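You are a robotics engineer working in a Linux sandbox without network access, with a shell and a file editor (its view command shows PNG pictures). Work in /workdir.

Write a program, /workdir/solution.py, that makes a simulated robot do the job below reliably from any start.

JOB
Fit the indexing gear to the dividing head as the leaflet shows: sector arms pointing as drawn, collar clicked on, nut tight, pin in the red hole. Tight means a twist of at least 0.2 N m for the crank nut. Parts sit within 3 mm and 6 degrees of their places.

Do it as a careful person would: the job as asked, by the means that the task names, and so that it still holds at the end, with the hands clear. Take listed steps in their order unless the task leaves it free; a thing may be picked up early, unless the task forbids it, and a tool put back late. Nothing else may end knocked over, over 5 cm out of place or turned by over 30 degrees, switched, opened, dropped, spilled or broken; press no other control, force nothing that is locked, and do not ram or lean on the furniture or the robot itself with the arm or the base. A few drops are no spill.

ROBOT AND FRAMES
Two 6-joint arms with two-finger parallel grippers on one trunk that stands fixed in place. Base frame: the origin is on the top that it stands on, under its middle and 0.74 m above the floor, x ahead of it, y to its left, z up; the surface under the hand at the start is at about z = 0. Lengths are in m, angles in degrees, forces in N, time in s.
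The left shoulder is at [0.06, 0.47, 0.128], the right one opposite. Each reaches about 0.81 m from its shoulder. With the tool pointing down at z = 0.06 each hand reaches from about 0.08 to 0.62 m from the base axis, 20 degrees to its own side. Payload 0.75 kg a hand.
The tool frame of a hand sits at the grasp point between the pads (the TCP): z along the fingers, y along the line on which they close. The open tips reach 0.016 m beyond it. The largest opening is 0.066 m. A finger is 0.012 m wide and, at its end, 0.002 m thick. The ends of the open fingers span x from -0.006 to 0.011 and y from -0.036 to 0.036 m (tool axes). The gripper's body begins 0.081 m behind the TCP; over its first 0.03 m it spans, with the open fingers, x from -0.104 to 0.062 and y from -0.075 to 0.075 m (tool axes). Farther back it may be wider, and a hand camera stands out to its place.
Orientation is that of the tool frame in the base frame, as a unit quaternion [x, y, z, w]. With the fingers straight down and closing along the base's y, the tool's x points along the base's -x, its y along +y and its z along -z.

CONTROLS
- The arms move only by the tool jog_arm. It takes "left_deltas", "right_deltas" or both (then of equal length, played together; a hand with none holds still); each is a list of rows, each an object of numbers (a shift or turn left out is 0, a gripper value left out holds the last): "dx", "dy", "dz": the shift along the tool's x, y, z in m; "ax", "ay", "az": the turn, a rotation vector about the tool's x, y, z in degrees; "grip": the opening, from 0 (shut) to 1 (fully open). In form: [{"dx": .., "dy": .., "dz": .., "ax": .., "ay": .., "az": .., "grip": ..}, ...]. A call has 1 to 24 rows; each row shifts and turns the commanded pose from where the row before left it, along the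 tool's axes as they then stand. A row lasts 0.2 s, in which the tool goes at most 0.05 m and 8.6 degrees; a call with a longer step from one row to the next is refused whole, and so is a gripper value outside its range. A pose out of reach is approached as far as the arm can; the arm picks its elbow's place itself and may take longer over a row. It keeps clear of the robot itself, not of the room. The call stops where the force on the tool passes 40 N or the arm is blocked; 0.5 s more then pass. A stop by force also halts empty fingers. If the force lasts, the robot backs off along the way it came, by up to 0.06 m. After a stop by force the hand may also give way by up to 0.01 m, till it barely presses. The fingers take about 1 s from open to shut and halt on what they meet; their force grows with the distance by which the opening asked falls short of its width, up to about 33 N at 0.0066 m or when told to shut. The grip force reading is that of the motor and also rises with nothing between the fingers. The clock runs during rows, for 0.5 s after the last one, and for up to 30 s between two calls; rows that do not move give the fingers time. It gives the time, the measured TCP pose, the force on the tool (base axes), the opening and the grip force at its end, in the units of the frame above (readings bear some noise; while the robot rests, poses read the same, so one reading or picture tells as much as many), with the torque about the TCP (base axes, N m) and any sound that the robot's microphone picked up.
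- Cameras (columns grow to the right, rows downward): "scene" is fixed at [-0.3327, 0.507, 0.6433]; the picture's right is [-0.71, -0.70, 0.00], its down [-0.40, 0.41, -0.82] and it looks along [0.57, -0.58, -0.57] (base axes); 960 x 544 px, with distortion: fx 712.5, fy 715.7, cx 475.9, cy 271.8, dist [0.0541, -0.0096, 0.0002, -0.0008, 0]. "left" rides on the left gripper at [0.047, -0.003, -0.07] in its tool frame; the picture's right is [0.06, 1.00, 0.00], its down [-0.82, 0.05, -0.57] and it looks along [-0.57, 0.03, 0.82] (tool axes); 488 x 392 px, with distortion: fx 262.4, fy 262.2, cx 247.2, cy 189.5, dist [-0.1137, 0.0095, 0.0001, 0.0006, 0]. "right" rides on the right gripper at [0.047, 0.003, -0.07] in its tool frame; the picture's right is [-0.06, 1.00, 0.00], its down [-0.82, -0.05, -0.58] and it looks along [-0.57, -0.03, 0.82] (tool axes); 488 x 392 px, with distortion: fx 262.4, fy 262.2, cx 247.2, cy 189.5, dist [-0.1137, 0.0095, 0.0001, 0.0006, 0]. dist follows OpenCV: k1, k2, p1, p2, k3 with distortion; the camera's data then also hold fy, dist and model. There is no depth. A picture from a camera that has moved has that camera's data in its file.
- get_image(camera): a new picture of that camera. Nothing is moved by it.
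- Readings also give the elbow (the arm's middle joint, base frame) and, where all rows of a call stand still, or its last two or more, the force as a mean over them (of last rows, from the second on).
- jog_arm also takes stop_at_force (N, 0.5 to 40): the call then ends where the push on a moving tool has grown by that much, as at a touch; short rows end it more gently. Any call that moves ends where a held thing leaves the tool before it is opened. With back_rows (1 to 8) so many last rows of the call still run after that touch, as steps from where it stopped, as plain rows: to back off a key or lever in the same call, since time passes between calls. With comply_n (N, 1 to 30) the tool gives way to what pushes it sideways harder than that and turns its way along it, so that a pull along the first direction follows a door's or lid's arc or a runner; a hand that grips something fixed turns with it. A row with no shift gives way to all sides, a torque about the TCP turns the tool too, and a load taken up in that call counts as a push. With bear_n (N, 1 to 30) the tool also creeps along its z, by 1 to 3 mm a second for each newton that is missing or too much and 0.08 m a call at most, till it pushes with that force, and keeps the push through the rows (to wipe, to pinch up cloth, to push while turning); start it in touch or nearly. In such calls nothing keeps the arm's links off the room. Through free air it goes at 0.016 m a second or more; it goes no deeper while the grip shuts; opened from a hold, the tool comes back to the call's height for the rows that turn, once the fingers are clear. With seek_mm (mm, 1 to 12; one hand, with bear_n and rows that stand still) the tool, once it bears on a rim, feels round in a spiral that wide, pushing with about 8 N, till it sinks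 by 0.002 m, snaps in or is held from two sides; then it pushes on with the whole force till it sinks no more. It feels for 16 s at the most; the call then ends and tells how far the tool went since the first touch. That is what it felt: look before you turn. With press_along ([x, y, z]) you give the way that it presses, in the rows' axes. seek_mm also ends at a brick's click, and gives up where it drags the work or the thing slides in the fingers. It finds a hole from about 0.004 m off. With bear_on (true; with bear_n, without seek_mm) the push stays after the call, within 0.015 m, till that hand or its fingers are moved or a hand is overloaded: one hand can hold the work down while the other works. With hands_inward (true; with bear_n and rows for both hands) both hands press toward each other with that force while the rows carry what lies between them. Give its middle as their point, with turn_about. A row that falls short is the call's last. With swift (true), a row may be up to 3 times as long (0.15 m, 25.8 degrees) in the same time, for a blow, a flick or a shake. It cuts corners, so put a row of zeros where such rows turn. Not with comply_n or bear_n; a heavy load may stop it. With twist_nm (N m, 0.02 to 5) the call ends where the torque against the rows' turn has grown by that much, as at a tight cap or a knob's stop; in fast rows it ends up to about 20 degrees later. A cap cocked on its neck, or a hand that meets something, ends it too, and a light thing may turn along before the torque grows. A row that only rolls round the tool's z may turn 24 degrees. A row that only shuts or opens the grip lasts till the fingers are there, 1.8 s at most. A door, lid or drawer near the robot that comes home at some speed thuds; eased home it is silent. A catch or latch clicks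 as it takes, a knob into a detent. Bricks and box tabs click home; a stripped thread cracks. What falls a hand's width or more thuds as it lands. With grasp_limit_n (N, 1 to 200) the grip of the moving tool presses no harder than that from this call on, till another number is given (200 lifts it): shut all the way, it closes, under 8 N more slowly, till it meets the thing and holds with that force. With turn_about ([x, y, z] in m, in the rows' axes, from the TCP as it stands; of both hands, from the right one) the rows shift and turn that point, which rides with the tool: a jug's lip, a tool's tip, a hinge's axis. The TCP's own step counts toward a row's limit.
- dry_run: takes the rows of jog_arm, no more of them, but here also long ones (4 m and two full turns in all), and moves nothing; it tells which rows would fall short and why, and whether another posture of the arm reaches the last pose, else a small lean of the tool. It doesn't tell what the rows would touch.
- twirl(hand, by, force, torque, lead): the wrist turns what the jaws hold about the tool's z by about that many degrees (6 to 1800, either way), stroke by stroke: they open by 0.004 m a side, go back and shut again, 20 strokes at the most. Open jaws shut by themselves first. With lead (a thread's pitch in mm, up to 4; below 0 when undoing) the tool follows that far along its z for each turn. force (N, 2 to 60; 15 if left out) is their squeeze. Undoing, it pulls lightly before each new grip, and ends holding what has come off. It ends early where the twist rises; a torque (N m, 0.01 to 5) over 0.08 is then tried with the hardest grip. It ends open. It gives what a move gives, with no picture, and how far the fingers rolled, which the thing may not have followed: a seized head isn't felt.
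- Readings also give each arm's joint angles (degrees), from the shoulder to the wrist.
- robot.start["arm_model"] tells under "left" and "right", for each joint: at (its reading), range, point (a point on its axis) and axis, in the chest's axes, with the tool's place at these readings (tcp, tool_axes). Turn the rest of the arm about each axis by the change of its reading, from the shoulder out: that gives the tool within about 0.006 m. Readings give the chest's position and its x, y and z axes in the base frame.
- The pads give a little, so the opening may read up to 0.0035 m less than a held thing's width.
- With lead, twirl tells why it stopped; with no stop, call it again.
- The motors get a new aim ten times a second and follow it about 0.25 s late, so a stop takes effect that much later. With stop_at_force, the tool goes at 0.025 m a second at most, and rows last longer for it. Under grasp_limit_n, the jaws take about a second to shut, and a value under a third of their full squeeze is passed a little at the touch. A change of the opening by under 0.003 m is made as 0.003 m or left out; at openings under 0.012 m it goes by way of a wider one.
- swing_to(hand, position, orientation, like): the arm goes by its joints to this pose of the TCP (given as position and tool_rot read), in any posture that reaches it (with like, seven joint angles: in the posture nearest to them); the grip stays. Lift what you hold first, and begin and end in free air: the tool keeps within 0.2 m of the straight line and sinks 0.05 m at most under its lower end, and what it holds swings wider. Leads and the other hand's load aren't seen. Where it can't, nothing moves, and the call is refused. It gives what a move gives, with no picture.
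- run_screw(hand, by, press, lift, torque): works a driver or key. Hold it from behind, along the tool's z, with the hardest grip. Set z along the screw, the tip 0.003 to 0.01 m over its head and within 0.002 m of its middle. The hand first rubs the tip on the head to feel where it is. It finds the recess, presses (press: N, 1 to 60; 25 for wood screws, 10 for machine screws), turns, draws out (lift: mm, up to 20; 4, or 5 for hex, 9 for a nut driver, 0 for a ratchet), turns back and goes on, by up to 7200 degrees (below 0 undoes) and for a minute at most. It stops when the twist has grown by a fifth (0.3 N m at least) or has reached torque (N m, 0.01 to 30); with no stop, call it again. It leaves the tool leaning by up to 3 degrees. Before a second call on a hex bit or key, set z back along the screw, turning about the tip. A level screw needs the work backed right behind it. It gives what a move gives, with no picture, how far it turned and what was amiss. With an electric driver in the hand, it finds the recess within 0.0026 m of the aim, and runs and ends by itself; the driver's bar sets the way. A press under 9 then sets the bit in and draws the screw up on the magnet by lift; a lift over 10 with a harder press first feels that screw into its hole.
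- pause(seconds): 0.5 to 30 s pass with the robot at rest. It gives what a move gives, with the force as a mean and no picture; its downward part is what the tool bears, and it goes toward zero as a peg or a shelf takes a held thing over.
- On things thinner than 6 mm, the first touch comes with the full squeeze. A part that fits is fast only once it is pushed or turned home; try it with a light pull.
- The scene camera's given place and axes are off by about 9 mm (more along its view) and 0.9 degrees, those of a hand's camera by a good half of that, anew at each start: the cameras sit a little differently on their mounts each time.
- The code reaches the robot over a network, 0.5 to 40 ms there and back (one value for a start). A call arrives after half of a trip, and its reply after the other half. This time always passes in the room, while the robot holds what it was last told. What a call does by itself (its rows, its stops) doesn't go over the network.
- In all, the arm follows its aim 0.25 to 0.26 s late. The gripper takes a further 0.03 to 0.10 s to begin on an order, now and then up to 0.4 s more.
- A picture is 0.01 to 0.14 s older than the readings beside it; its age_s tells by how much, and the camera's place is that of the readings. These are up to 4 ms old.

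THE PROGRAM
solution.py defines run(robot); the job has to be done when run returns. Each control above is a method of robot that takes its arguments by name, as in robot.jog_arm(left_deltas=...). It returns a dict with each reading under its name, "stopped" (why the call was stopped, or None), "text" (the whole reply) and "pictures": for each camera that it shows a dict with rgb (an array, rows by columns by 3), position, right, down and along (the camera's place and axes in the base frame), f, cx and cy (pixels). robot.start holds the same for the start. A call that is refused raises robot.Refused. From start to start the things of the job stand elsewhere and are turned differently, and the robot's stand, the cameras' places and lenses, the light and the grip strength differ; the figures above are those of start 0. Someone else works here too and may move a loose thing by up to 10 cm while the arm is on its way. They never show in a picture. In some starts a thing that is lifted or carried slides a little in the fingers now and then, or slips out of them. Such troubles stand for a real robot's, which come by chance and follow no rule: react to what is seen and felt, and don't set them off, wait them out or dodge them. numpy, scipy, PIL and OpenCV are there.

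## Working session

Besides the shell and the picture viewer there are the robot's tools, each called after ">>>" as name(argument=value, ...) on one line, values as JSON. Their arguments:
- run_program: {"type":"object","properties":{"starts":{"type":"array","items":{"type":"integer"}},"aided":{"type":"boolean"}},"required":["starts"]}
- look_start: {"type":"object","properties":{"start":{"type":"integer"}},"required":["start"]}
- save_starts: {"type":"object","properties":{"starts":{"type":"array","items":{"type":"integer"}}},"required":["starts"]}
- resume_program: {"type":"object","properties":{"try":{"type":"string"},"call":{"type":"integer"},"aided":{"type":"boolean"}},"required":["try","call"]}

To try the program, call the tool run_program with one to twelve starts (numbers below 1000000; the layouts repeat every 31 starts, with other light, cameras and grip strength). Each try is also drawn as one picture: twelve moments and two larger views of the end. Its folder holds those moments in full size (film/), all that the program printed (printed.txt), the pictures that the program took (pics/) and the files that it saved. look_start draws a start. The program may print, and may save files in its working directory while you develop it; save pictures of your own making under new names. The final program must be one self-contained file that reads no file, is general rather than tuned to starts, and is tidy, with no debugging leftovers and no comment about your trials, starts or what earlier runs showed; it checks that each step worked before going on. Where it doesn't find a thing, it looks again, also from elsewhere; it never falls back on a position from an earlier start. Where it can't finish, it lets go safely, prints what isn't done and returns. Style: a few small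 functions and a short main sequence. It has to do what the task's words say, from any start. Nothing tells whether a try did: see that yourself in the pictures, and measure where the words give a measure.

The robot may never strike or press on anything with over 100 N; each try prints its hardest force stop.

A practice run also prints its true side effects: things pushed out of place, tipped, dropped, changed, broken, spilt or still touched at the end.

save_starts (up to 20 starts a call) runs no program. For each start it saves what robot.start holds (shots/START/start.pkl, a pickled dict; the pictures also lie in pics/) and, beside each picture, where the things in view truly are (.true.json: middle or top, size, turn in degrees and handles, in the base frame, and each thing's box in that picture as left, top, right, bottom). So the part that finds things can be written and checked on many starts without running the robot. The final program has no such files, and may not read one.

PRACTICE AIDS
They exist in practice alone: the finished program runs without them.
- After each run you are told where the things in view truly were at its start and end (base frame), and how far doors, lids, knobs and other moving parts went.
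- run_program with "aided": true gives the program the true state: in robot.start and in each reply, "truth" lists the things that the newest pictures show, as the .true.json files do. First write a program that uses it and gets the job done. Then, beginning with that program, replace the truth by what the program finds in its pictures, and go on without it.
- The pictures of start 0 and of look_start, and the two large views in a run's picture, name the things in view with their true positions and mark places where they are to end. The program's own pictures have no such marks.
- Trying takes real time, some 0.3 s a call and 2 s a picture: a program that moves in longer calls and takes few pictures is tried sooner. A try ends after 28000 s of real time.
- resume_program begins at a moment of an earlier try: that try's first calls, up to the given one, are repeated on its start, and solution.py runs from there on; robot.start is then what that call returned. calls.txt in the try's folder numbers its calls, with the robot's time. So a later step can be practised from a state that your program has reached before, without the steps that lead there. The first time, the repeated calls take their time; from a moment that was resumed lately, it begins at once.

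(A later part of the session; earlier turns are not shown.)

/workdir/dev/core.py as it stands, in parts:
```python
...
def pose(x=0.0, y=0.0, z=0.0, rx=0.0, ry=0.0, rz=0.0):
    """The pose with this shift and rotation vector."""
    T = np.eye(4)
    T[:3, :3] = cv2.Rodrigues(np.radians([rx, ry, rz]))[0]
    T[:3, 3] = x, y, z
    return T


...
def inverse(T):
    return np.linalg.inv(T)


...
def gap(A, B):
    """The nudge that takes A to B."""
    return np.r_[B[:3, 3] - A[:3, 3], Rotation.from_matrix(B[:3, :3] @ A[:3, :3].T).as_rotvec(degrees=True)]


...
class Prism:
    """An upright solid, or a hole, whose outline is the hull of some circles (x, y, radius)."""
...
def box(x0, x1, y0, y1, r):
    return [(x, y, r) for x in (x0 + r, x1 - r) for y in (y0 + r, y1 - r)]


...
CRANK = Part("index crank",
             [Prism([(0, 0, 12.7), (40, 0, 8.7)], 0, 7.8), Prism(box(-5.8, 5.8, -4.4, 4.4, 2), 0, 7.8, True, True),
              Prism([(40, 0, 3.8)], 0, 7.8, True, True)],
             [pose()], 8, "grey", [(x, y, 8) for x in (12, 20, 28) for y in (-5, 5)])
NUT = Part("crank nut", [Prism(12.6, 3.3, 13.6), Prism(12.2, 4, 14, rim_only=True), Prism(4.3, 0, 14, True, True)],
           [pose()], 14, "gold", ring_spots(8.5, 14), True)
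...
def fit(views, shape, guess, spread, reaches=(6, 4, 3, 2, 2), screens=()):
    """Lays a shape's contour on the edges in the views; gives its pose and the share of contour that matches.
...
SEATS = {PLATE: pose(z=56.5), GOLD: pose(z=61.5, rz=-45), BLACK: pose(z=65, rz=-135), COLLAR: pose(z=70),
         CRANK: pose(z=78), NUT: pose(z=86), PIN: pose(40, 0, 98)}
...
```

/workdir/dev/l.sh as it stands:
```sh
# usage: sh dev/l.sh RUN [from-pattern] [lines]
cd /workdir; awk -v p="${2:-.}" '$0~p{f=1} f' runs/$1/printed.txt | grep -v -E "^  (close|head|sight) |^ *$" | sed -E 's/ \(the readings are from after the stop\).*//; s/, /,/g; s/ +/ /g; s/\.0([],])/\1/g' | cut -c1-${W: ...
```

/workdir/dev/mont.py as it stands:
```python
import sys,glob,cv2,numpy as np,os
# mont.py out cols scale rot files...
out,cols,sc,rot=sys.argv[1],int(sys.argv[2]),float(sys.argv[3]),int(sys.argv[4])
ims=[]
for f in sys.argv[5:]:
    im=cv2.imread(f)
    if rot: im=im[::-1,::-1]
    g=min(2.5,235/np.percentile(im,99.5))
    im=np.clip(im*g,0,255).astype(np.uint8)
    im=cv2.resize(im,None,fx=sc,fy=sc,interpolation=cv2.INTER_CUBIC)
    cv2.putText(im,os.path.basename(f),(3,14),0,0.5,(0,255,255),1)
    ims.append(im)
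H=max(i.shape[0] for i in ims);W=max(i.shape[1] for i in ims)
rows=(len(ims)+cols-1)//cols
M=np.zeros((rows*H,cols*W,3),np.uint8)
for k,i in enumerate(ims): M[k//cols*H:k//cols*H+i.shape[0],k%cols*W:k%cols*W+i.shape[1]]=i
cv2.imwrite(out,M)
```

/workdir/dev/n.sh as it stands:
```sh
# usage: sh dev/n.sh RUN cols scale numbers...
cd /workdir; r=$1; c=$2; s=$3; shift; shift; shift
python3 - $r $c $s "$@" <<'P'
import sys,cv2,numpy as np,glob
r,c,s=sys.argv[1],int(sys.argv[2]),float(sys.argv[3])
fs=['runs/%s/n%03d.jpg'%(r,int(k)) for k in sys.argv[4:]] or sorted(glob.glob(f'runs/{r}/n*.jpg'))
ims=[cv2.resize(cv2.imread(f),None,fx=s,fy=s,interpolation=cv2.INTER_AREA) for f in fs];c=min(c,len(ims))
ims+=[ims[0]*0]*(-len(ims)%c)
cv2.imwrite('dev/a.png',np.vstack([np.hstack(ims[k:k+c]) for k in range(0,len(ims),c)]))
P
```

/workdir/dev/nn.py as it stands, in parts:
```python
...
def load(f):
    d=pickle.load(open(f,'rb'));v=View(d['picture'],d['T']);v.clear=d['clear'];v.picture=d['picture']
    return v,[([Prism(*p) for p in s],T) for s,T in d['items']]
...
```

>>> run_program(starts=[1,3,4,5,6,7], aided=true)

```text
start 1: the program ran to its end; ended at 1907 s after 1028 calls; force stops 8, the hardest at 45 N; side effects: none; picture: runs/034_start1/film.png
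truly, at the start (base frame, m): index plate middle [0.209, 0.21, 0.027], turned -93.0 degrees; gold sector arm middle [0.283, -0.129, 0.022], turned -91.0 degrees; black sector arm middle [0.282, -0.209, 0.022], turned -91.0 degrees; index crank middle [0.203, -0.369, 0.004], turned -28.0 degrees; index pin middle [0.304, -0.029, 0.008], turned -44.0 degrees; spring collar middle [0.23, 0.32, 0.004], turned -86.0 degrees; crank nut middle [0.275, 0.04, 0.007], turned -145.0 degrees; leaflet middle [0.467, 0.041, 0.133], turned -88.0 degrees; arm rest middle [0.282, -0.166, 0.008], turned -91.0 degrees; disc rest middle [0.209, 0.21, 0.012], turned -128.0 degrees; pin block middle [0.11, -0.3, 0.015], turned -90.0 degrees
truly, at the end (base frame, m): index plate middle [0.19, 0.01, 0.059], turned -90.0 degrees; gold sector arm middle [0.186, -0.003, 0.067], turned -110.0 degrees; black sector arm middle [0.204, 0.01, 0.071], turned -2.0 degrees; index crank middle [0.19, -0.008, 0.082], turned -89.0 degrees; index pin middle [0.19, -0.03, 0.084], turned 141.0 degrees; spring collar middle [0.19, 0.01, 0.074], turned 108.0 degrees; crank nut middle [0.19, 0.01, 0.093], turned 171.0 degrees; arm rest middle [0.285, -0.165, 0.008], turned -89.0 degrees; disc rest middle [0.209, 0.21, 0.012], turned -128.0 degrees; leaflet middle [0.467, 0.041, 0.133], turned -88.0 degrees; pin block middle [0.11, -0.3, 0.015], turned -90.0 degrees
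                                                                                                                                                                                                                                                                                                                                                                                                                                                                                                                                                                                                                                                                                                                                                                                                                                                                                                                                                                                                                                                                                                                                                                                                                                                                                                                                                                                                                                                                                                                                                                                                                                                                                                                                                                                                                                                                                                                                                                                                                                                                                                                                                                                                                                                                                                                                                                                                                                                                                                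                                                  
Trouble('the black sector arm does not go home')

start 3: the program ran to its end; ended at 626 s after 396 calls; force stops 0; side effects: none; picture: runs/034_start3/film.png
truly, at the start (base frame, m): index plate middle [0.236, 0.185, 0.027], turned -71.0 degrees; gold sector arm middle [0.268, -0.123, 0.022], turned -57.0 degrees; black sector arm middle [0.311, -0.191, 0.022], turned -57.0 degrees; index crank middle [0.292, -0.002, 0.004], turned -163.0 degrees; index pin middle [0.274, -0.35, 0.008], turned -40.0 degrees; spring collar middle [0.228, 0.351, 0.004], turned -49.0 degrees; crank nut middle [0.159, 0.298, 0.007], turned -55.0 degrees; leaflet middle [0.469, -0.098, 0.133], turned -93.0 degrees; arm rest middle [0.287, -0.154, 0.008], turned -57.0 degrees; disc rest middle [0.236, 0.185, 0.012], turned -106.0 degrees; pin block middle [0.11, -0.3, 0.015], turned -90.0 degrees
truly, at the end (base frame, m): index plate middle [0.19, 0.01, 0.059], turned -90.0 degrees; gold sector arm middle [0.18, 0.0, 0.067], turned -136.0 degrees; black sector arm middle [0.18, 0.019, 0.071], turned 134.0 degrees; index crank middle [0.292, -0.002, 0.004], turned -163.0 degrees; spring collar middle [0.228, 0.351, 0.004], turned -49.0 degrees; crank nut middle [0.159, 0.298, 0.007], turned -55.0 degrees; disc rest middle [0.236, 0.185, 0.012], turned -106.0 degrees; arm rest middle [0.273, -0.147, 0.008], turned -57.0 degrees; leaflet middle [0.469, -0.098, 0.133], turned -93.0 degrees; pin block middle [0.11, -0.3, 0.015], turned -90.0 degrees
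                                                                                                                                                                                                                                                                                                                                                                                                                                                                                                                                                                                                                                                                                                                                                                                                                                                                                                                                                                                                                                                                                                                                                                                                                                                                                                                                                                                                                                                                                                                                                                                                                                                                                                                                                                                                                                                                                                                                                                                                                                                                                                                                                                                                                                                                                                                                                                                                                                                                                                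                                                   
Trouble('the gold sector arm does not go home')

start 4: the program ran to its end; ended at 178 s after 117 calls; force stops 1, the hardest at 400 N; side effects: dv lower is still touched; picture: runs/034_start4/film.png
truly, at the start (base frame, m): index plate middle [0.314, 0.237, 0.027], turned -79.0 degrees; gold sector arm middle [0.291, -0.232, 0.022], turned -70.0 degrees; black sector arm middle [0.319, -0.307, 0.022], turned -70.0 degrees; index crank middle [0.078, -0.108, 0.004], turned -99.0 degrees; index pin middle [0.214, -0.167, 0.008], turned 141.0 degrees; spring collar middle [0.359, 0.08, 0.004], turned 15.0 degrees; crank nut middle [0.048, 0.165, 0.007], turned -54.0 degrees; leaflet middle [0.505, 0.073, 0.133], turned -88.0 degrees; disc rest middle [0.314, 0.237, 0.012], turned -114.0 degrees; arm rest middle [0.304, -0.266, 0.008], turned -70.0 degrees; pin block middle [0.11, -0.3, 0.015], turned -90.0 degrees
truly, at the end (base frame, m): index plate middle [0.19, 0.01, 0.059], turned -90.0 degrees; gold sector arm middle [0.206, 0.011, 0.085], turned 87.0 degrees; black sector arm middle [0.319, -0.307, 0.022], turned -70.0 degrees; index crank middle [0.078, -0.108, 0.004], turned -99.0 degrees; index pin middle [0.214, -0.167, 0.008], turned 141.0 degrees; spring collar middle [0.359, 0.08, 0.004], turned 15.0 degrees; crank nut middle [0.048, 0.165, 0.007], turned -54.0 degrees; disc rest middle [0.314, 0.237, 0.012], turned -114.0 degrees; arm rest middle [0.304, -0.266, 0.008], turned -70.0 degrees; leaflet middle [0.505, 0.073, 0.133], turned -88.0 degrees; pin block middle [0.11, -0.3, 0.015], turned -90.0 degrees
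                                                                                                                                                                                                                                                                                                                                                                                                                                                                                                                                                                                                                                                                                                                                                                                                                                                                                                                                                                                                                                                                                                                                                                                                                                                                                                                                                                                                                                                                                                                                                                                                                                                                                                                                                                                                                                                                                                                                                                                                                                                                                                                                                                                                                                                                                                                                                                                                                                                                                                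                                                   
Trouble('the right arm was stopped on its way')

start 5: the program ran to its end; ended at 223 s after 144 calls; force stops 2, the hardest at 58 N; side effects: dv upper is still touched; picture: runs/034_start5/film.png
truly, at the start (base frame, m): index plate middle [0.292, 0.233, 0.027], turned -68.0 degrees; gold sector arm middle [0.308, -0.167, 0.022], turned -123.0 degrees; black sector arm middle [0.264, -0.234, 0.022], turned -123.0 degrees; index crank middle [0.199, 0.139, 0.004], turned -108.0 degrees; index pin middle [0.001, -0.29, 0.008], turned 164.0 degrees; spring collar middle [0.052, 0.191, 0.004], turned -13.0 degrees; crank nut middle [0.136, 0.308, 0.007], turned 136.0 degrees; disc rest middle [0.292, 0.233, 0.012], turned -103.0 degrees; leaflet middle [0.471, -0.006, 0.133], turned -90.0 degrees; arm rest middle [0.288, -0.198, 0.008], turned -123.0 degrees; pin block middle [0.11, -0.3, 0.015], turned -90.0 degrees
truly, at the end (base frame, m): index plate middle [0.19, 0.01, 0.059], turned -89.0 degrees; gold sector arm middle [0.181, 0.0, 0.067], turned -135.0 degrees; black sector arm middle [0.215, -0.348, 0.01], turned 34.0 degrees; index crank middle [0.199, 0.139, 0.004], turned -108.0 degrees; index pin middle [0.001, -0.29, 0.008], turned 164.0 degrees; spring collar middle [0.052, 0.191, 0.004], turned -13.0 degrees; crank nut middle [0.136, 0.308, 0.007], turned 136.0 degrees; pin block middle [0.11, -0.3, 0.015], turned -90.0 degrees; arm rest middle [0.29, -0.201, 0.008], turned -121.0 degrees; disc rest middle [0.292, 0.233, 0.012], turned -103.0 degrees; leaflet middle [0.471, -0.006, 0.133], turned -90.0 degrees
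                                                                                                                                                                                                                                                                                                                                                                                                                                                                                                                                                                                                                                                                                                                                                                                                                                                                                                                                                                                                                                                                                                                                                                                                                                                                                                                                                                                                                                                                                                                                                                                                                                                                                                                                                                                                                                                                                                                                                                                                                                                                                                                                                                                                                                                                                                                                                                                                                                                                                                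                                                   
Trouble('the right arm was stopped on its way')

start 6: the program ran to its end; ended at 277 s after 173 calls; force stops 2, the hardest at 54 N; side effects: dv upper is still touched; picture: runs/034_start6/film.png
truly, at the start (base frame, m): index plate middle [0.275, 0.133, 0.027], turned -76.0 degrees; gold sector arm middle [0.197, -0.203, 0.022], turned -81.0 degrees; black sector arm middle [0.209, -0.282, 0.022], turned -81.0 degrees; index crank middle [0.091, -0.081, 0.004], turned 105.0 degrees; index pin middle [0.061, -0.167, 0.008], turned -38.0 degrees; spring collar middle [0.165, 0.215, 0.004], turned -91.0 degrees; crank nut middle [0.132, 0.272, 0.007], turned 67.0 degrees; disc rest middle [0.275, 0.133, 0.012], turned -111.0 degrees; arm rest middle [0.203, -0.239, 0.008], turned -81.0 degrees; leaflet middle [0.515, -0.021, 0.133], turned -92.0 degrees; pin block middle [0.11, -0.3, 0.015], turned -90.0 degrees
truly, at the end (base frame, m): index plate middle [0.19, 0.01, 0.059], turned -90.0 degrees; gold sector arm middle [0.18, 0.001, 0.067], turned -135.0 degrees; black sector arm middle [0.239, -0.41, 0.01], turned 33.0 degrees; index crank middle [0.091, -0.081, 0.004], turned 105.0 degrees; index pin middle [0.061, -0.167, 0.008], turned -38.0 degrees; spring collar middle [0.165, 0.215, 0.004], turned -91.0 degrees; crank nut middle [0.132, 0.272, 0.007], turned 67.0 degrees; pin block middle [0.11, -0.3, 0.015], turned -90.0 degrees; arm rest middle [0.206, -0.238, 0.008], turned -79.0 degrees; disc rest middle [0.275, 0.133, 0.012], turned -111.0 degrees
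                                                                                                                                                                                                                                                                                                                                                                                                                                                                                                                                                                                                                                                                                                                                                                                                                                                                                                                                                                                                                                                                                                                                                                                                                                                                                                                                                                                                                                                                                                                                                                                                                                                                                                                                                                                                                                                                                                                                                                                                                                                                                                                                                                                                                                                                                                                                                                                                                                                                                                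                                                   
Trouble('the right arm was stopped on its way')

start 7: the program ran to its end; ended at 837 s after 506 calls; force stops 3, the hardest at 47 N; side effects: dv crank is still touched; picture: runs/034_start7/film.png
truly, at the start (base frame, m): index plate middle [0.212, 0.227, 0.027], turned -87.0 degrees; gold sector arm middle [0.18, -0.12, 0.022], turned -76.0 degrees; black sector arm middle [0.2, -0.197, 0.022], turned -76.0 degrees; index crank middle [0.265, 0.093, 0.004], turned 123.0 degrees; index pin middle [0.044, -0.238, 0.008], turned -167.0 degrees; spring collar middle [0.301, 0.258, 0.004], turned 173.0 degrees; crank nut middle [0.037, 0.226, 0.007], turned 108.0 degrees; leaflet middle [0.472, 0.023, 0.133], turned -81.0 degrees; disc rest middle [0.212, 0.227, 0.012], turned -122.0 degrees; arm rest middle [0.189, -0.155, 0.008], turned -76.0 degrees; pin block middle [0.11, -0.3, 0.015], turned -90.0 degrees
truly, at the end (base frame, m): index plate middle [0.19, 0.01, 0.059], turned -91.0 degrees; gold sector arm middle [0.181, 0.0, 0.067], turned -134.0 degrees; black sector arm middle [0.18, 0.019, 0.071], turned 135.0 degrees; index crank middle [0.19, -0.008, 0.082], turned -90.0 degrees; index pin middle [0.044, -0.238, 0.008], turned -167.0 degrees; spring collar middle [0.19, 0.01, 0.074], turned 131.0 degrees; crank nut middle [0.037, 0.226, 0.007], turned 108.0 degrees; arm rest middle [0.202, -0.134, 0.008], turned -74.0 degrees; disc rest middle [0.212, 0.227, 0.012], turned -122.0 degrees; leaflet middle [0.472, 0.023, 0.133], turned -81.0 degrees; pin block middle [0.11, -0.3, 0.015], turned -90.0 degrees
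                                                                                                                                                                                                                                                                                                                                                                                                                                                                                                                                                                                                                                                                                                                                                                                                                                                                                                                                                                                                                                                                                                                                                                                                                                                                                                                                                                                                                                                                                                                                                                                                                                                                                                                                                                                                                                                                                                                                                                                                                                                                                                                                                                                                                                                                                                                                                                                                                                                                                                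                                                       
Trouble('the index crank does not go home')
```

```bash
cd /workdir && W=260 sh dev/l.sh 034_start4 "MARK 1" 9; echo; W=260 sh dev/l.sh 034_start5 "MARK 2" 9; echo;  W=260 sh dev/l.sh 034_start6 "MARK 2" 9; ls runs/034_start4/*.jpg | tail -1;  ls runs/034_start5/*.jpg | tail -1; sh dev/n.sh 034_start4 4 0.65 $(ls runs/034_start4/n*.jpg | tail -4 | sed -E 's/.*n0*([0-9]+).jpg/\1/')
```

```text
MARK 1 88
take gold sector arm right [ 50. 9.7 118. -5.1 53.8 -58.3] 0 45.2
 held [ 0. 1.1 -0.2 0.2 -0.1 -0.5] 0.78 36.6
 held [ 0.1 -0. -0.1 0.1 -0.2 0.1] 0.72 36.6
 peek 10 [-0.2,0.2,1.9,-0.1,0.3,-0.2] [([0.181,0,0.068],-135,0,[0.062,0.074])]
 [117 jog_arm] stopped in row 2 (right hand): the force on the tool passed its limit at 400 N
 stop [76. 29. 70. -4. 81. 32.] [76. 30. 64. -4. 85. 33.]
Traceback (most recent call last):
 File "solution.py",line 1234,in run

MARK 2 118
take black sector arm right [ 53.6 2.6 128.3 -7.3 42.2 -40.2] 9 3.0
 lay down [200,-330,0,-0,-0,-150]
 [137 jog_arm] stopped in row 3 (right hand): the force on the tool passed its limit at 49 N
 stop [ 55. -15. 151. -11. 40. -10.] [ 54. -12. 152. -12. 38. -10.]
the right arm was stopped on its way
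 lay down [200,-360,0,0,0,30]
 [144 jog_arm] stopped in row 3 (right hand): the force on the tool passed its limit at 58 N
 stop [ 30. -13. 149. 10. 50. 131.] [ 30. -11. 150. 9. 47. 130.]

MARK 2 148
take black sector arm right [ 53.1 -11.7 145. 2.5 38.3 -91.9] 9 2.9
 lay down [230,-420,0,0,0,30]
 [168 jog_arm] stopped in row 3 (right hand): the force on the tool passed its limit at 54 N
 stop [ 9. -12. 148. 8. 52. 109.] [ 10. -10. 149. 7. 50. 110.]
the right arm was stopped on its way
 lay down [230,-420,0,0,0,30]
 [173 jog_arm] stopped in row 3 (right hand): the force on the tool passed its limit at 40 N
 stop [ 9. -12. 148. 8. 52. 109.] [ 9. -10. 149. 8. 51. 109.]
runs/034_start4/n010.jpg
runs/034_start5/n015.jpg
```

View /workdir/dev/a.png

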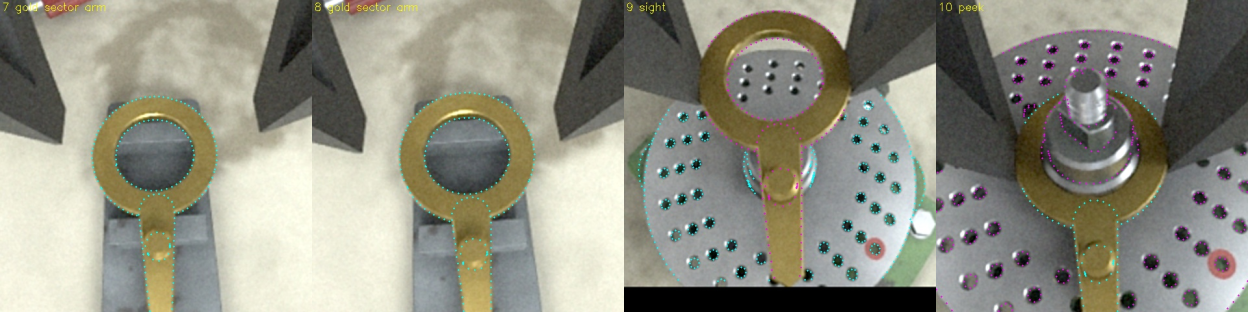

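```bash
cd /workdir && tail -6 runs/034_start4/calls.txt; grep -n "let_go" src/*; python3 dev/mont.py dev/a.png 2 0.9 0 $(ls runs/034_start4/film/* | tail -2); ls runs/034_start4/film/
```

```text
112 173.8 s jog_arm
113 174.9 s jog_arm
114 175.8 s jog_arm
115 175.8 s get_image
116 177.0 s jog_arm
117 177.9 s jog_arm
src/50_arm.py:101:    def let_go(self, by):
src/70_take.py:56:    arm.let_go(12)
src/70_take.py:67:    arm.let_go(5)
src/75_fit.py:86:    arm.let_go(3.5)
src/75_fit.py:92:    arm.let_go(6)
src/75_fit.py:98:    arm.let_go(8)
src/75_fit.py:106:    arm.let_go(8)
src/75_fit.py:113:    arm.let_go(10)
src/75_fit.py:123:    arm.let_go(10)
src/75_fit.py:227:        arm.let_go(9)
00_0s.png
01_12s.png
02_24s.png
03_39s.png
04_51s.png
05_95s.png
06_101s.png
07_113s.png
08_128s.png
09_143s.png
10_164s.png
11_178s.png
```

```bash
cd /workdir && cat > dev/end.py <<'E'
import sys,cv2,numpy as np
# end views of runs -> dev/a.png
ims=[cv2.imread(f'/workdir/runs/{r}/film.png')[600:] for r in sys.argv[1:]]
cv2.imwrite('/workdir/dev/a.png',np.vstack(ims))
E
python3 dev/end.py 034_start4
```

```text
(no output)
```

View /workdir/dev/a.png

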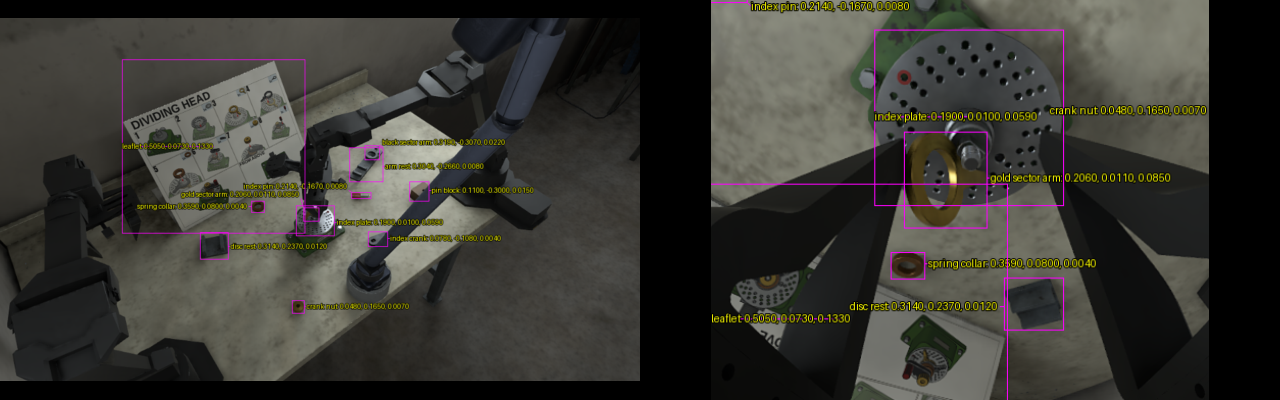

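```bash
cd /workdir && cat > solution.py <<'E'
import cv2
def run(robot):
    r=robot.start
    def tell(r):
        p=robot.get_image(camera='right')
        t=p['truth'];t=t['things'] if isinstance(t,dict) else t
        print(r['right_position'],r['right_gripper_width'],r['right_finger_force'],r['right_wrist_force'],r['stopped'],[(x['centre'],x['tilt'],x['foot_top_z']) for x in t if 'gold' in x['name']])
    tell(r)
    tell(robot.pause(seconds=1))
    for k in range(6): tell(robot.jog_arm(right_deltas=[{'dz':-0.003}]))
E
```

```text
(no output)
```

>>> resume_program(try="034_start4", call=116, aided=true)

```text
start 4: the program ran to its end; ended at 183 s after 15 calls; force stops 0; side effects: none; picture: runs/035_start4/film.png
truly, at the start (base frame, m): index plate middle [0.314, 0.237, 0.027], turned -79.0 degrees; gold sector arm middle [0.291, -0.232, 0.022], turned -70.0 degrees; black sector arm middle [0.319, -0.307, 0.022], turned -70.0 degrees; index crank middle [0.078, -0.108, 0.004], turned -99.0 degrees; index pin middle [0.214, -0.167, 0.008], turned 141.0 degrees; spring collar middle [0.359, 0.08, 0.004], turned 15.0 degrees; crank nut middle [0.048, 0.165, 0.007], turned -54.0 degrees; leaflet middle [0.505, 0.073, 0.133], turned -88.0 degrees; disc rest middle [0.314, 0.237, 0.012], turned -114.0 degrees; arm rest middle [0.304, -0.266, 0.008], turned -70.0 degrees; pin block middle [0.11, -0.3, 0.015], turned -90.0 degrees
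truly, at the end (base frame, m): index plate middle [0.19, 0.01, 0.059], turned -90.0 degrees; gold sector arm middle [0.181, 0.0, 0.067], turned -135.0 degrees; black sector arm middle [0.319, -0.307, 0.022], turned -70.0 degrees; index crank middle [0.078, -0.108, 0.004], turned -99.0 degrees; index pin middle [0.214, -0.167, 0.008], turned 141.0 degrees; spring collar middle [0.359, 0.08, 0.004], turned 15.0 degrees; crank nut middle [0.048, 0.165, 0.007], turned -54.0 degrees; disc rest middle [0.314, 0.237, 0.012], turned -114.0 degrees; arm rest middle [0.304, -0.266, 0.008], turned -70.0 degrees; leaflet middle [0.505, 0.073, 0.133], turned -88.0 degrees; pin block middle [0.11, -0.3, 0.015], turned -90.0 degrees
[0.1979, 0.0134, 0.0754] 0.0425 0.0 [-0.4, 2.8, 5.5] None [([0.181, 0.0, 0.067], 0, [0.061, 0.072])]
[0.1979, 0.0134, 0.0754] 0.0425 0.2 [0.5, 2.5, 6.9] None [([0.181, 0.0, 0.067], 0, [0.061, 0.072])]
[0.1978, 0.0123, 0.0753] 0.0425 0.0 [-2.3, -9.6, 0.1] None [([0.181, 0.0, 0.067], 0, [0.061, 0.072])]
[0.1977, 0.0107, 0.0754] 0.0425 0.1 [-4.0, -13.9, -2.2] None [([0.181, 0.0, 0.067], 0, [0.061, 0.072])]
[0.1977, 0.0099, 0.0761] 0.0425 0.1 [-4.7, -18.6, -3.7] None [([0.181, 0.0, 0.067], 0, [0.061, 0.072])]
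[0.1972, 0.0092, 0.0765] 0.0425 0.0 [-4.0, -16.8, -5.1] None [([0.181, 0.0, 0.067], 0, [0.061, 0.072])]
[0.1975, 0.0099, 0.0787] 0.0425 0.0 [-2.9, -12.6, -3.2] None [([0.181, 0.0, 0.067], 0, [0.061, 0.072])]
[0.1975, 0.0096, 0.0812] 0.0425 0.2 [-3.1, -15.7, -5.1] None [([0.181, 0.0, 0.067], 0, [0.061, 0.072])]
```

```bash
cd /workdir
for s in 3 7 1; do echo == $s; grep -E "inspect|stopped in|peck|take |twist|heard" runs/034_start$s/printed.txt | sed -E 's/ \(the readings are from after the stop\).*//; s/, /,/g; s/ +/ /g; s/\.0([],])/\1/g; s/ sector arm//; s/pla\(190,10,59[^)]*\)//; s/col\(190,10,74[^)]*\)//; s/stopped in .*limit at//' | awk '/take black/{f=1} f' | cut -c1-150 | head -$(( s==1 ? 44 : s==7 ? 22 : 7)); done
```

```text
== 3
take black right [ 45.6 19. 104.6 5.2 65.1 143.6] 9 3.3
take black right [ 54.6 -3.9 140.5 -3.3 46.9 70.3] 0 28.5
take black right [ 54. -5.9 142.8 -3.3 46.7 67.8] 0 28.6
 inspect black [24,25] [0.3,-0.2,0.6,-0.2,-0.4,-0.4] 0.84  gol(180,0,67|-134,0) bla(180,20,71|135,0)
 inspect gold [26,27] [-0.2,-0.2,4.1,1.3,0.3,1.6] 0.85  gol(180,0,67|-134,0) bla(180,20,71|135,0)
 peck 0 7 [ 0. -0.4 5.9]
 peck 1 7 [0.2 0. 2.9]
== 7
take black right [ 65. -1.3 132.7 2.7 38.1 -82.8] 9 3.4
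 [158 jog_arm]  40 N
take black right [ 65.4 -1.2 132.5 1.6 38.4 -82. ] 9 3.0
 [172 jog_arm]  47 N
take black right [ 65.7 -1. 132.4 0.9 38.5 -81.4] 9 2.9
 [184 jog_arm]  45 N
take black right [ 65.8 -0.5 131.8 0.6 38.9 -82. ] 9 2.7
take black right [ 44.3 -13. 149.4 4.5 41.8 -30.9] 0 28.5
take black right [ 14. -8.8 145.3 4.5 41.8 -72.1] 0 28.0
 inspect black [35,36] [0,-0.1,0.8,2.5,-0.5,-0.4] 0.77  gol(181,0,67|-134,0) bla(180,19,71|135,0)
 inspect gold [37,38] [-0.3,0.2,0.5,1.6,-0.8,0.3] 0.85  gol(181,0,67|-134,0) bla(180,19,71|135,0)
 inspect black [39,40] [0,-0.1,0.8,2.7,-0.7,-0.4] 0.77  gol(181,0,67|-134,0) bla(180,19,71|135,0)
take spring collar left [-40.1 7.2 124.3 -2.9 48.1 -7.8] 0 13.1
 inspect spring collar [46,47] [-0.1,0.1,1.1,-0.7,0.1,-0] 0.89  gol(181,0,67|-134,0) bla(180,19,71|135,0) col(190,10,75|131,0)
 [315 jog_arm] heard: snap
 inspect spring collar [48,49] [-0.3,-0.1,0.1,-1.6,0,-0] 0.91  gol(181,0,67|-134,0) bla(180,19,71|135,0) 
 inspect gold [50,51] [-0.1,-0,-0.3,-0.6,-0.8,0.8] 0.84  gol(181,0,67|-134,0) bla(180,19,71|135,0) 
 inspect black [52,53] [-0.3,-0.1,1,-2.7,-0.7,-0.6] 0.81  gol(181,0,67|-134,0) bla(180,19,71|135,0) 
take index crank left [-56. 26.3 94.3 -13.3 59.5 8. ] 9 14.3
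take index crank left [-80.2 6.3 125.5 -2.9 47.8 161. ] 0 31.0
 peck 0 17 [ 0.3 -0.8 13.5]
 peck 0 7.5 [ 0. -1.9 7.7]
== 1
take black right [ 54. 6. 123.8 -4.9 40.7 -83.9] 9 2.8
 [153 jog_arm]  45 N
take black right [ 19.5 -4. 140.1 -2.7 43.2 88.7] 0 20.8
 inspect black [23,24] [0,-0.3,0.2,1.4,-0.3,9.5] 0.74  gol(180,0,67|-135,0) bla(179,18,71|144,0)
 inspect black [25,26] [0.1,-0.1,0.1,1.8,-0.2,1.4] 0.78  gol(180,0,67|-135,0) bla(180,19,71|136,0)
 inspect gold [27,28] [-0,0,0.3,1.9,-0.4,0.6] 0.82  gol(180,0,67|-135,0) bla(180,19,71|136,0)
 inspect black [29,30] [0.2,-0,0.3,2.7,-0.5,1.6] 0.76  gol(180,0,67|-135,0) bla(180,19,71|136,0)
take spring collar left [-41.6 -7.3 143.1 -0.1 44.3 5.5] 0 20.4
 inspect spring collar [36,37] [-0.4,-0.2,1.1,-0.6,0.3,0] 0.95  gol(180,0,67|-135,0) bla(180,19,71|136,0) col(190,10,75|-114,0)
 [272 jog_arm] heard: snap
 inspect spring collar [38,39] [-0.2,-0.1,0,-1.4,-0.3,-0] 0.92  gol(180,0,67|-135,0) bla(180,19,71|136,0) 
 inspect gold [40,41] [-0,-0.1,-2.3,-3,-2,0.9] 0.84  gol(180,0,67|-135,0) bla(180,19,71|136,0) 
 [293 jog_arm] heard: pop
 peck 0 7 [-0. 0.2 2.5]
 inspect gold [42,43] [-0.4,-0.1,0.6,0.5,0.3,-0.3] 0.81  gol(181,1,67|-135,0) bla(180,20,71|136,0) col(190,10,75|-114,0)
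 inspect black [44,45] [0,-0.3,0.5,1.8,-1,0.8] 0.82  gol(181,1,67|-135,0) bla(180,20,71|136,0) col(190,10,75|-114,0)
take index crank right [ 46.6 -12.4 149.1 -5.9 51.3 -109. ] 9 18.5
take index crank right [ 55.9 -4.1 139.5 -2.7 43.9 20.2] 0 31.0
 peck 0 17 [ 0.6 -0.6 11. ]
 peck 0 7.5 [-0.4 0.2 2.3]
 inspect index crank [54,55] [-0.2,-0.2,1.6,1.2,1.4,-0.3] 0.82  gol(181,1,67|-135,0) bla(180,20,71|136,0) cra(190,-8,83|-90,2) col(190,10,75|-114,2)
take crank nut left [-63. 32.4 83.4 -0.1 64.3 -92.9] 0 12.8
 inspect crank nut [61,62] [0.1,-0.3,7.5,0.1,-1.7,-0] 0.77  gol(181,1,67|-135,0) bla(180,20,71|136,0) cra(190,-8,83|-90,2) col(190,10,75|-114,2) nut(1
 [474 jog_arm] heard: snap
 [482 jog_arm] stopped in row 15 (left hand): the torque grew by the amount asked; the commanded pose is now the measured one
 twist 8 0.18 1.7 89.5
 twist 8 0.34 2.3 89.5
 twist 8 0.29 1.6 89.5
 twist 8 0.31 1.9 89.5
 twist 8 0.34 2.0 89.5
 twist 8 0.45 2.3 89.5
 inspect crank nut [63,64] [0.3,0.1,0.8,1.5,-2,-0] 0.77  gol(181,1,67|-135,0) bla(180,20,71|136,0) cra(189,-8,82|-93,0)  nut(190,10,93|110,0)
take index pin right [62.4 34.8 79.5 -2.7 65.1 -3. ] 0 12.3
take index pin right [62.4 34.9 79.4 -2.7 65.1 -4. ] 0 12.5
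take index pin right [62.4 34.9 79.4 -2.7 65.1 -4. ] 0 12.5
take index pin right [62.4 34.9 79.4 -2.7 65.1 -4.2] 0 12.5
take index pin right [62.4 34.9 79.3 -2.7 65.1 -4.1] 0 12.5
take index pin right [62.4 34.9 79.3 -2.7 65.1 -4.1] 0 12.5
 inspect index pin [80,81] [0,0,0,-0,-0,0] 0  gol(181,1,67|-135,0) bla(180,20,71|136,0) cra(189,-8,82|-93,0)  nut(190,10,93|110,0)
take index pin right [62.4 35. 79.2 -2.7 65.1 -4.1] 0 12.6
take index pin right [62.4 34.9 79.4 -2.7 65.1 -4.1] 0 12.6
take index pin right [62.4 34.8 79.4 -2.7 65.1 -4.3] 0 12.6
take index pin right [62.4 34.9 79.3 -2.7 65.1 -4. ] 0 12.2
take index pin right [62.4 34.9 79.4 -2.7 65.1 -4.1] 0 12.4
```

```bash
cd /workdir && cat > dev/l.sh <<'E'
# usage: sh dev/l.sh RUN [from-pattern] [lines] [exclude]
cd /workdir; awk -v p="${2:-.}" '$0~p{f=1} f' runs/$1/printed.txt | grep -v -E "^  (${4:-close|head|sight|held|stop}) |^ *$" | sed -E 's/ \(the readings are from after the stop\).*//; s/; the commanded pose.*//; s/, /,/g; s/ +/ /g; s/\.0([],])/\1/g; s/ sector arm//; s/pla\(190,10,59[^)]*\)//; s/col\(190,10,74[^)]*\)//; s/gol\(18.,.,67.-13[3-7],0\)//; s/bla\(18.,..,71.13[3-7],0\)//; s/stopped in .*limit at//' | cut -c1-${W:-170} | head -${3:-30}
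E
sh dev/l.sh 034_start7 "peck 0 17" 22; echo; grep -A3 "take index pin" runs/034_start1/printed.txt | grep close | head -3;  sh dev/l.sh 034_start1 "peck 0 21" 12
```

```text
 peck 0 17 [ 0.3 -0.8 13.5]
 peck 0 7.5 [ 0. -1.9 7.7]
 peck 1 7.5 [-0.6 0.3 2.1]
 peek 61 [-0.2,-0.5,2.1,0.2,0.2,-0.3] [([0.19,-0.008,0.083],-90,1,[0.078,0.088])]
 inspect index crank [62,63] [-0.6,0.1,2,1.2,2.2,-1.2] 0.77    cra(190,-8,82|-90,1) 
 inspect index crank [64,65] [-0.7,-0,2,0.9,2.3,-1.3] 0.77    cra(190,-8,82|-91,1) 
 inspect index crank [66,67] [-0.4,-0.1,2.1,0.3,2.4,-0.9] 0.78    cra(190,-8,82|-90,1) 
 inspect index crank [68,69] [-0.7,-0.1,2.4,0.3,2.9,-0.8] 0.76    cra(190,-8,82|-90,1) 
 inspect index crank [70,71] [-0.7,-0,2.1,0.8,2.4,-1] 0.8    cra(190,-8,82|-90,1) 
 inspect index crank [72,73] [-0.7,-0.2,2.2,0.3,2.5,-0.5] 0.76    cra(190,-8,82|-90,1) 
 inspect index crank [74,75] [-0.7,-0.1,2.1,0.1,2.5,-0.5] 0.79    cra(190,-8,82|-90,1) 
 inspect index crank [76,77] [-0.5,0,2.2,0.8,2.6,-0.4] 0.76    cra(190,-8,82|-90,1) 
Traceback (most recent call last):
 File "solution.py",line 1234,in run
 fit_part(b,p)
 ~~~~~~~~^^^^^
 File "solution.py",line 1164,in fit_part
 if part not in bench.places and work_home(bench,part):
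 ~~~~~~~~~^^^^^^^^^^^^^
 File "solution.py",line 1154,in work_home
 raise Trouble(f"the {part.name} does not go home")
<run_path>.Trouble: the index crank does not go home

  close 65 [ 0.4  0.6 -0.   0.1 -0.   1.2] 0.66
  close 66 [-0.2 -0.2  0.   0.1 -0.  -0.1] 0.48
  close 67 [ 0.2  0.5 -0.   0.1  0.   0.3] 0.62
 peck 0 21 [-1.7 1.2 19.2]
 peck 1 21 [ 0.1 1.6 20.9]
 peck 2 21 [-0. 0.2 20.8]
 peck 3 21 [-0.1 2.6 20.9]
 peck 4 21 [ 0. 1.5 20.9]
 peck 5 21 [ 0.6 0.9 20.8]
 peck 6 21 [-0. 1.6 20.6]
 peck 7 21 [-0.2 0.9 20.8]
 peck 8 21 [ 1.2 1.4 20.6]
 peck 9 21 [-0.5 0.8 20. ]
 peck 0 4.5 [-0.6 -0.8 2. ]
 peek 118 [1.1,-0.6,2.2,-0.7,0.2,-179.7] [([0.189,-0.03,0.087],180,5,[0.06,0.114])]
```

```bash
cd /workdir && cat dev/nn.py; python3 - <<'E'
import cv2,numpy as np
ims=[cv2.imread('/workdir/runs/034_start%d/n%03d.jpg'%a) for a in ((7,62),(7,63),(1,66))]
cv2.imwrite('/workdir/dev/a.png',np.hstack(ims))
E
```

```text
from core import *
import core
def load(f):
    d=pickle.load(open(f,'rb'));v=View(d['picture'],d['T']);v.clear=d['clear'];v.picture=d['picture']
    return v,[([Prism(*p) for p in s],T) for s,T in d['items']]
def sh(T): return np.round(gap(pose(),T),1).tolist()
```

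View /workdir/dev/a.png

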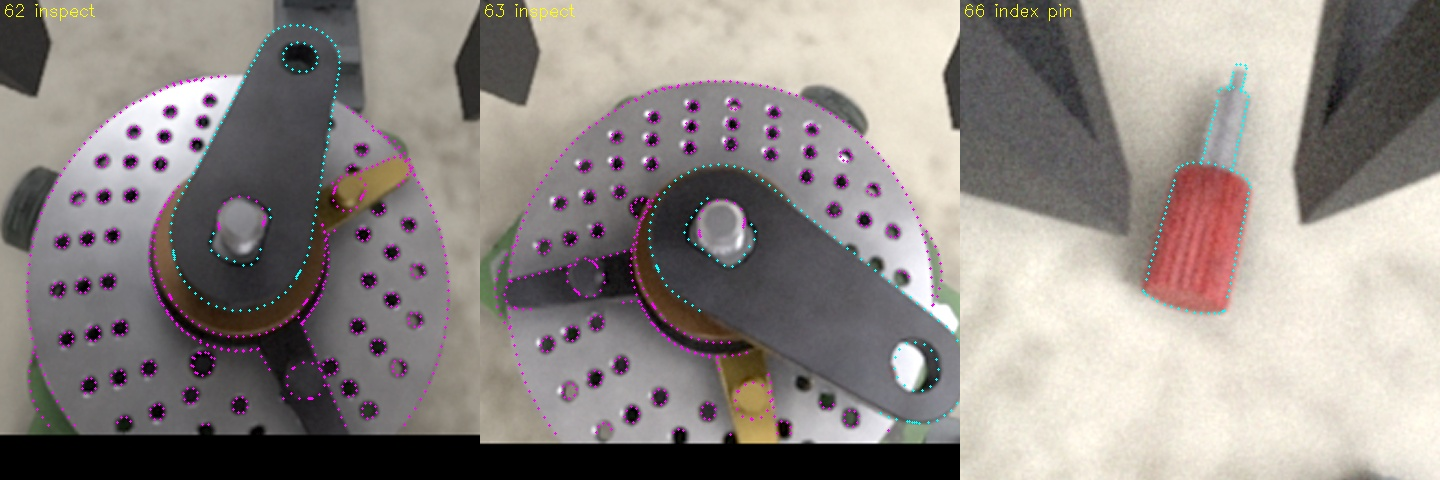

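```bash
cd /workdir && cat > /tmp/k.py <<'E'
from nn import *
def test(name,shape,cases,seat):
    out=[]
    for run,ns in cases:
        L=[load(f'runs/{run}/n{n:03d}.pkl') for n in ns];stack,H=L[0][1][1]
        T,s=fit([l[0] for l in L],shape,H@seat,(0.7,0.7,3,4,4,4),screens=[(stack,H)])
        g=gap(pose(),inverse(H@seat)@T);out.append((round(float(g[0]),1),round(float(g[2]),1),round(float(g[3]),1),round(float(g[4]),1),round(float(s),2)))
    print(name,out)
C=[('034_start7',(62,63)),('034_start7',(70,71)),('034_start1',(54,55))]
for r0,r1,top,hx,hy,hr in((12.7,8.7,7.8,5.8,4.4,2),(13,9,7.8,5.8,4.4,2),(13,8.8,7.8,5.8,4.4,2),(13,8.8,7.8,6.4,4.6,2),(13,8.8,8,6.6,4.8,2.5),(12.9,8.8,8,6.2,4.4,2.5)):
    test((r0,r1,top,hx,hy),[Prism([(0,0,r0),(40,0,r1)],0,top),Prism(box(-hx,hx,-hy,hy,hr),0,top,True,True),Prism([(40,0,3.8)],0,top,True,True)],C,SEATS[CRANK])
C=[('034_start1',(63,64))]
for r,f,t,r2,h in((12.6,3.3,13.6,12.2,4.3),(12.8,3.3,13.6,12.2,4.3),(12.8,3.3,14,None,4.3),(12.8,3.3,14,None,4.6)):
    test((r,f,t,r2,h),[Prism(r,f,t),Prism(h,0,14,True,True)]+([Prism(r2,4,14,rim_only=True)] if r2 else []),C,SEATS[NUT])
E
./py /tmp/k.py;  sh dev/l.sh 034_start1 "peek 118" 9
```

```text
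(12.7, 8.7, 7.8, 5.8, 4.4) [(-0.6, 2.1, 1.2, 2.1, 0.77), (-0.7, 2.1, 0.8, 2.4, 0.8), (-0.2, 1.6, 1.2, 1.4, 0.82)]
(13, 9, 7.8, 5.8, 4.4) [(-0.4, 0.8, 3.4, 2.4, 0.77), (-0.4, 0.8, 2.3, 2.6, 0.76), (-0.1, 0.3, 3.0, 0.9, 0.81)]
(13, 8.8, 7.8, 5.8, 4.4) [(-0.3, 1.0, 2.7, 1.9, 0.79), (-0.3, 1.0, 1.6, 2.2, 0.78), (-0.0, 0.3, 1.8, 0.2, 0.8)]
(13, 8.8, 7.8, 6.4, 4.6) [(-0.4, 1.2, 2.2, 2.2, 0.77), (-0.4, 1.3, 0.7, 2.5, 0.74), (-0.1, 0.3, 1.6, 0.0, 0.77)]
(13, 8.8, 8, 6.6, 4.8) [(-0.4, 1.0, 2.0, 2.3, 0.76), (-0.3, 0.9, 1.5, 2.4, 0.76), (-0.0, 0.3, 1.0, 0.6, 0.77)]
(12.9, 8.8, 8, 6.2, 4.4) [(-0.5, 1.1, 2.3, 2.0, 0.78), (-0.5, 1.4, 1.1, 2.7, 0.78), (-0.2, 0.0, 1.5, -0.7, 0.8)]
(12.6, 3.3, 13.6, 12.2, 4.3) [(0.3, 0.7, 1.3, -2.0, 0.71)]
(12.8, 3.3, 13.6, 12.2, 4.3) [(-0.1, 0.3, 3.1, -0.1, 0.74)]
(12.8, 3.3, 14, None, 4.3) [(-0.3, -0.5, 1.1, 1.4, 0.84)]
(12.8, 3.3, 14, None, 4.6) [(-0.4, -0.7, 2.2, 2.1, 0.73)]
 peek 118 [1.1,-0.6,2.2,-0.7,0.2,-179.7] [([0.189,-0.03,0.087],180,5,[0.06,0.114])]
 inspect index pin [119,120] [-0.6,-0.6,0.5,-1.2,1.1,0] 0.86    cra(190,-8,82|-91,0) pin(190,-30,83|180,0)  nut(190,10,93|110,0)
 inspect gold [121,122] [-0.3,0.1,1,2.2,0.1,-0.4] 0.8    cra(190,-8,82|-91,0) pin(190,-30,83|180,0)  nut(190,10,93|110,0)
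 inspect black [123,124] [-0.3,0,0.4,-2.3,-6.2,127.8] 0.87    cra(190,-8,82|-91,0) pin(190,-30,83|180,0)  nut(190,10,93|110,0)
 [948 jog_arm]  40 N
the right arm was stopped on its way
 inspect black [125,126] [-0.6,0.3,0.8,2,-0.7,149.4] 0.92   bla(203,9,71|-5,0) cra(190,-8,82|-91,0) pin(189,-30,83|180,0)  nut(190,10,93|110,0)
 [958 jog_arm]  44 N
the right arm was stopped on its way
```

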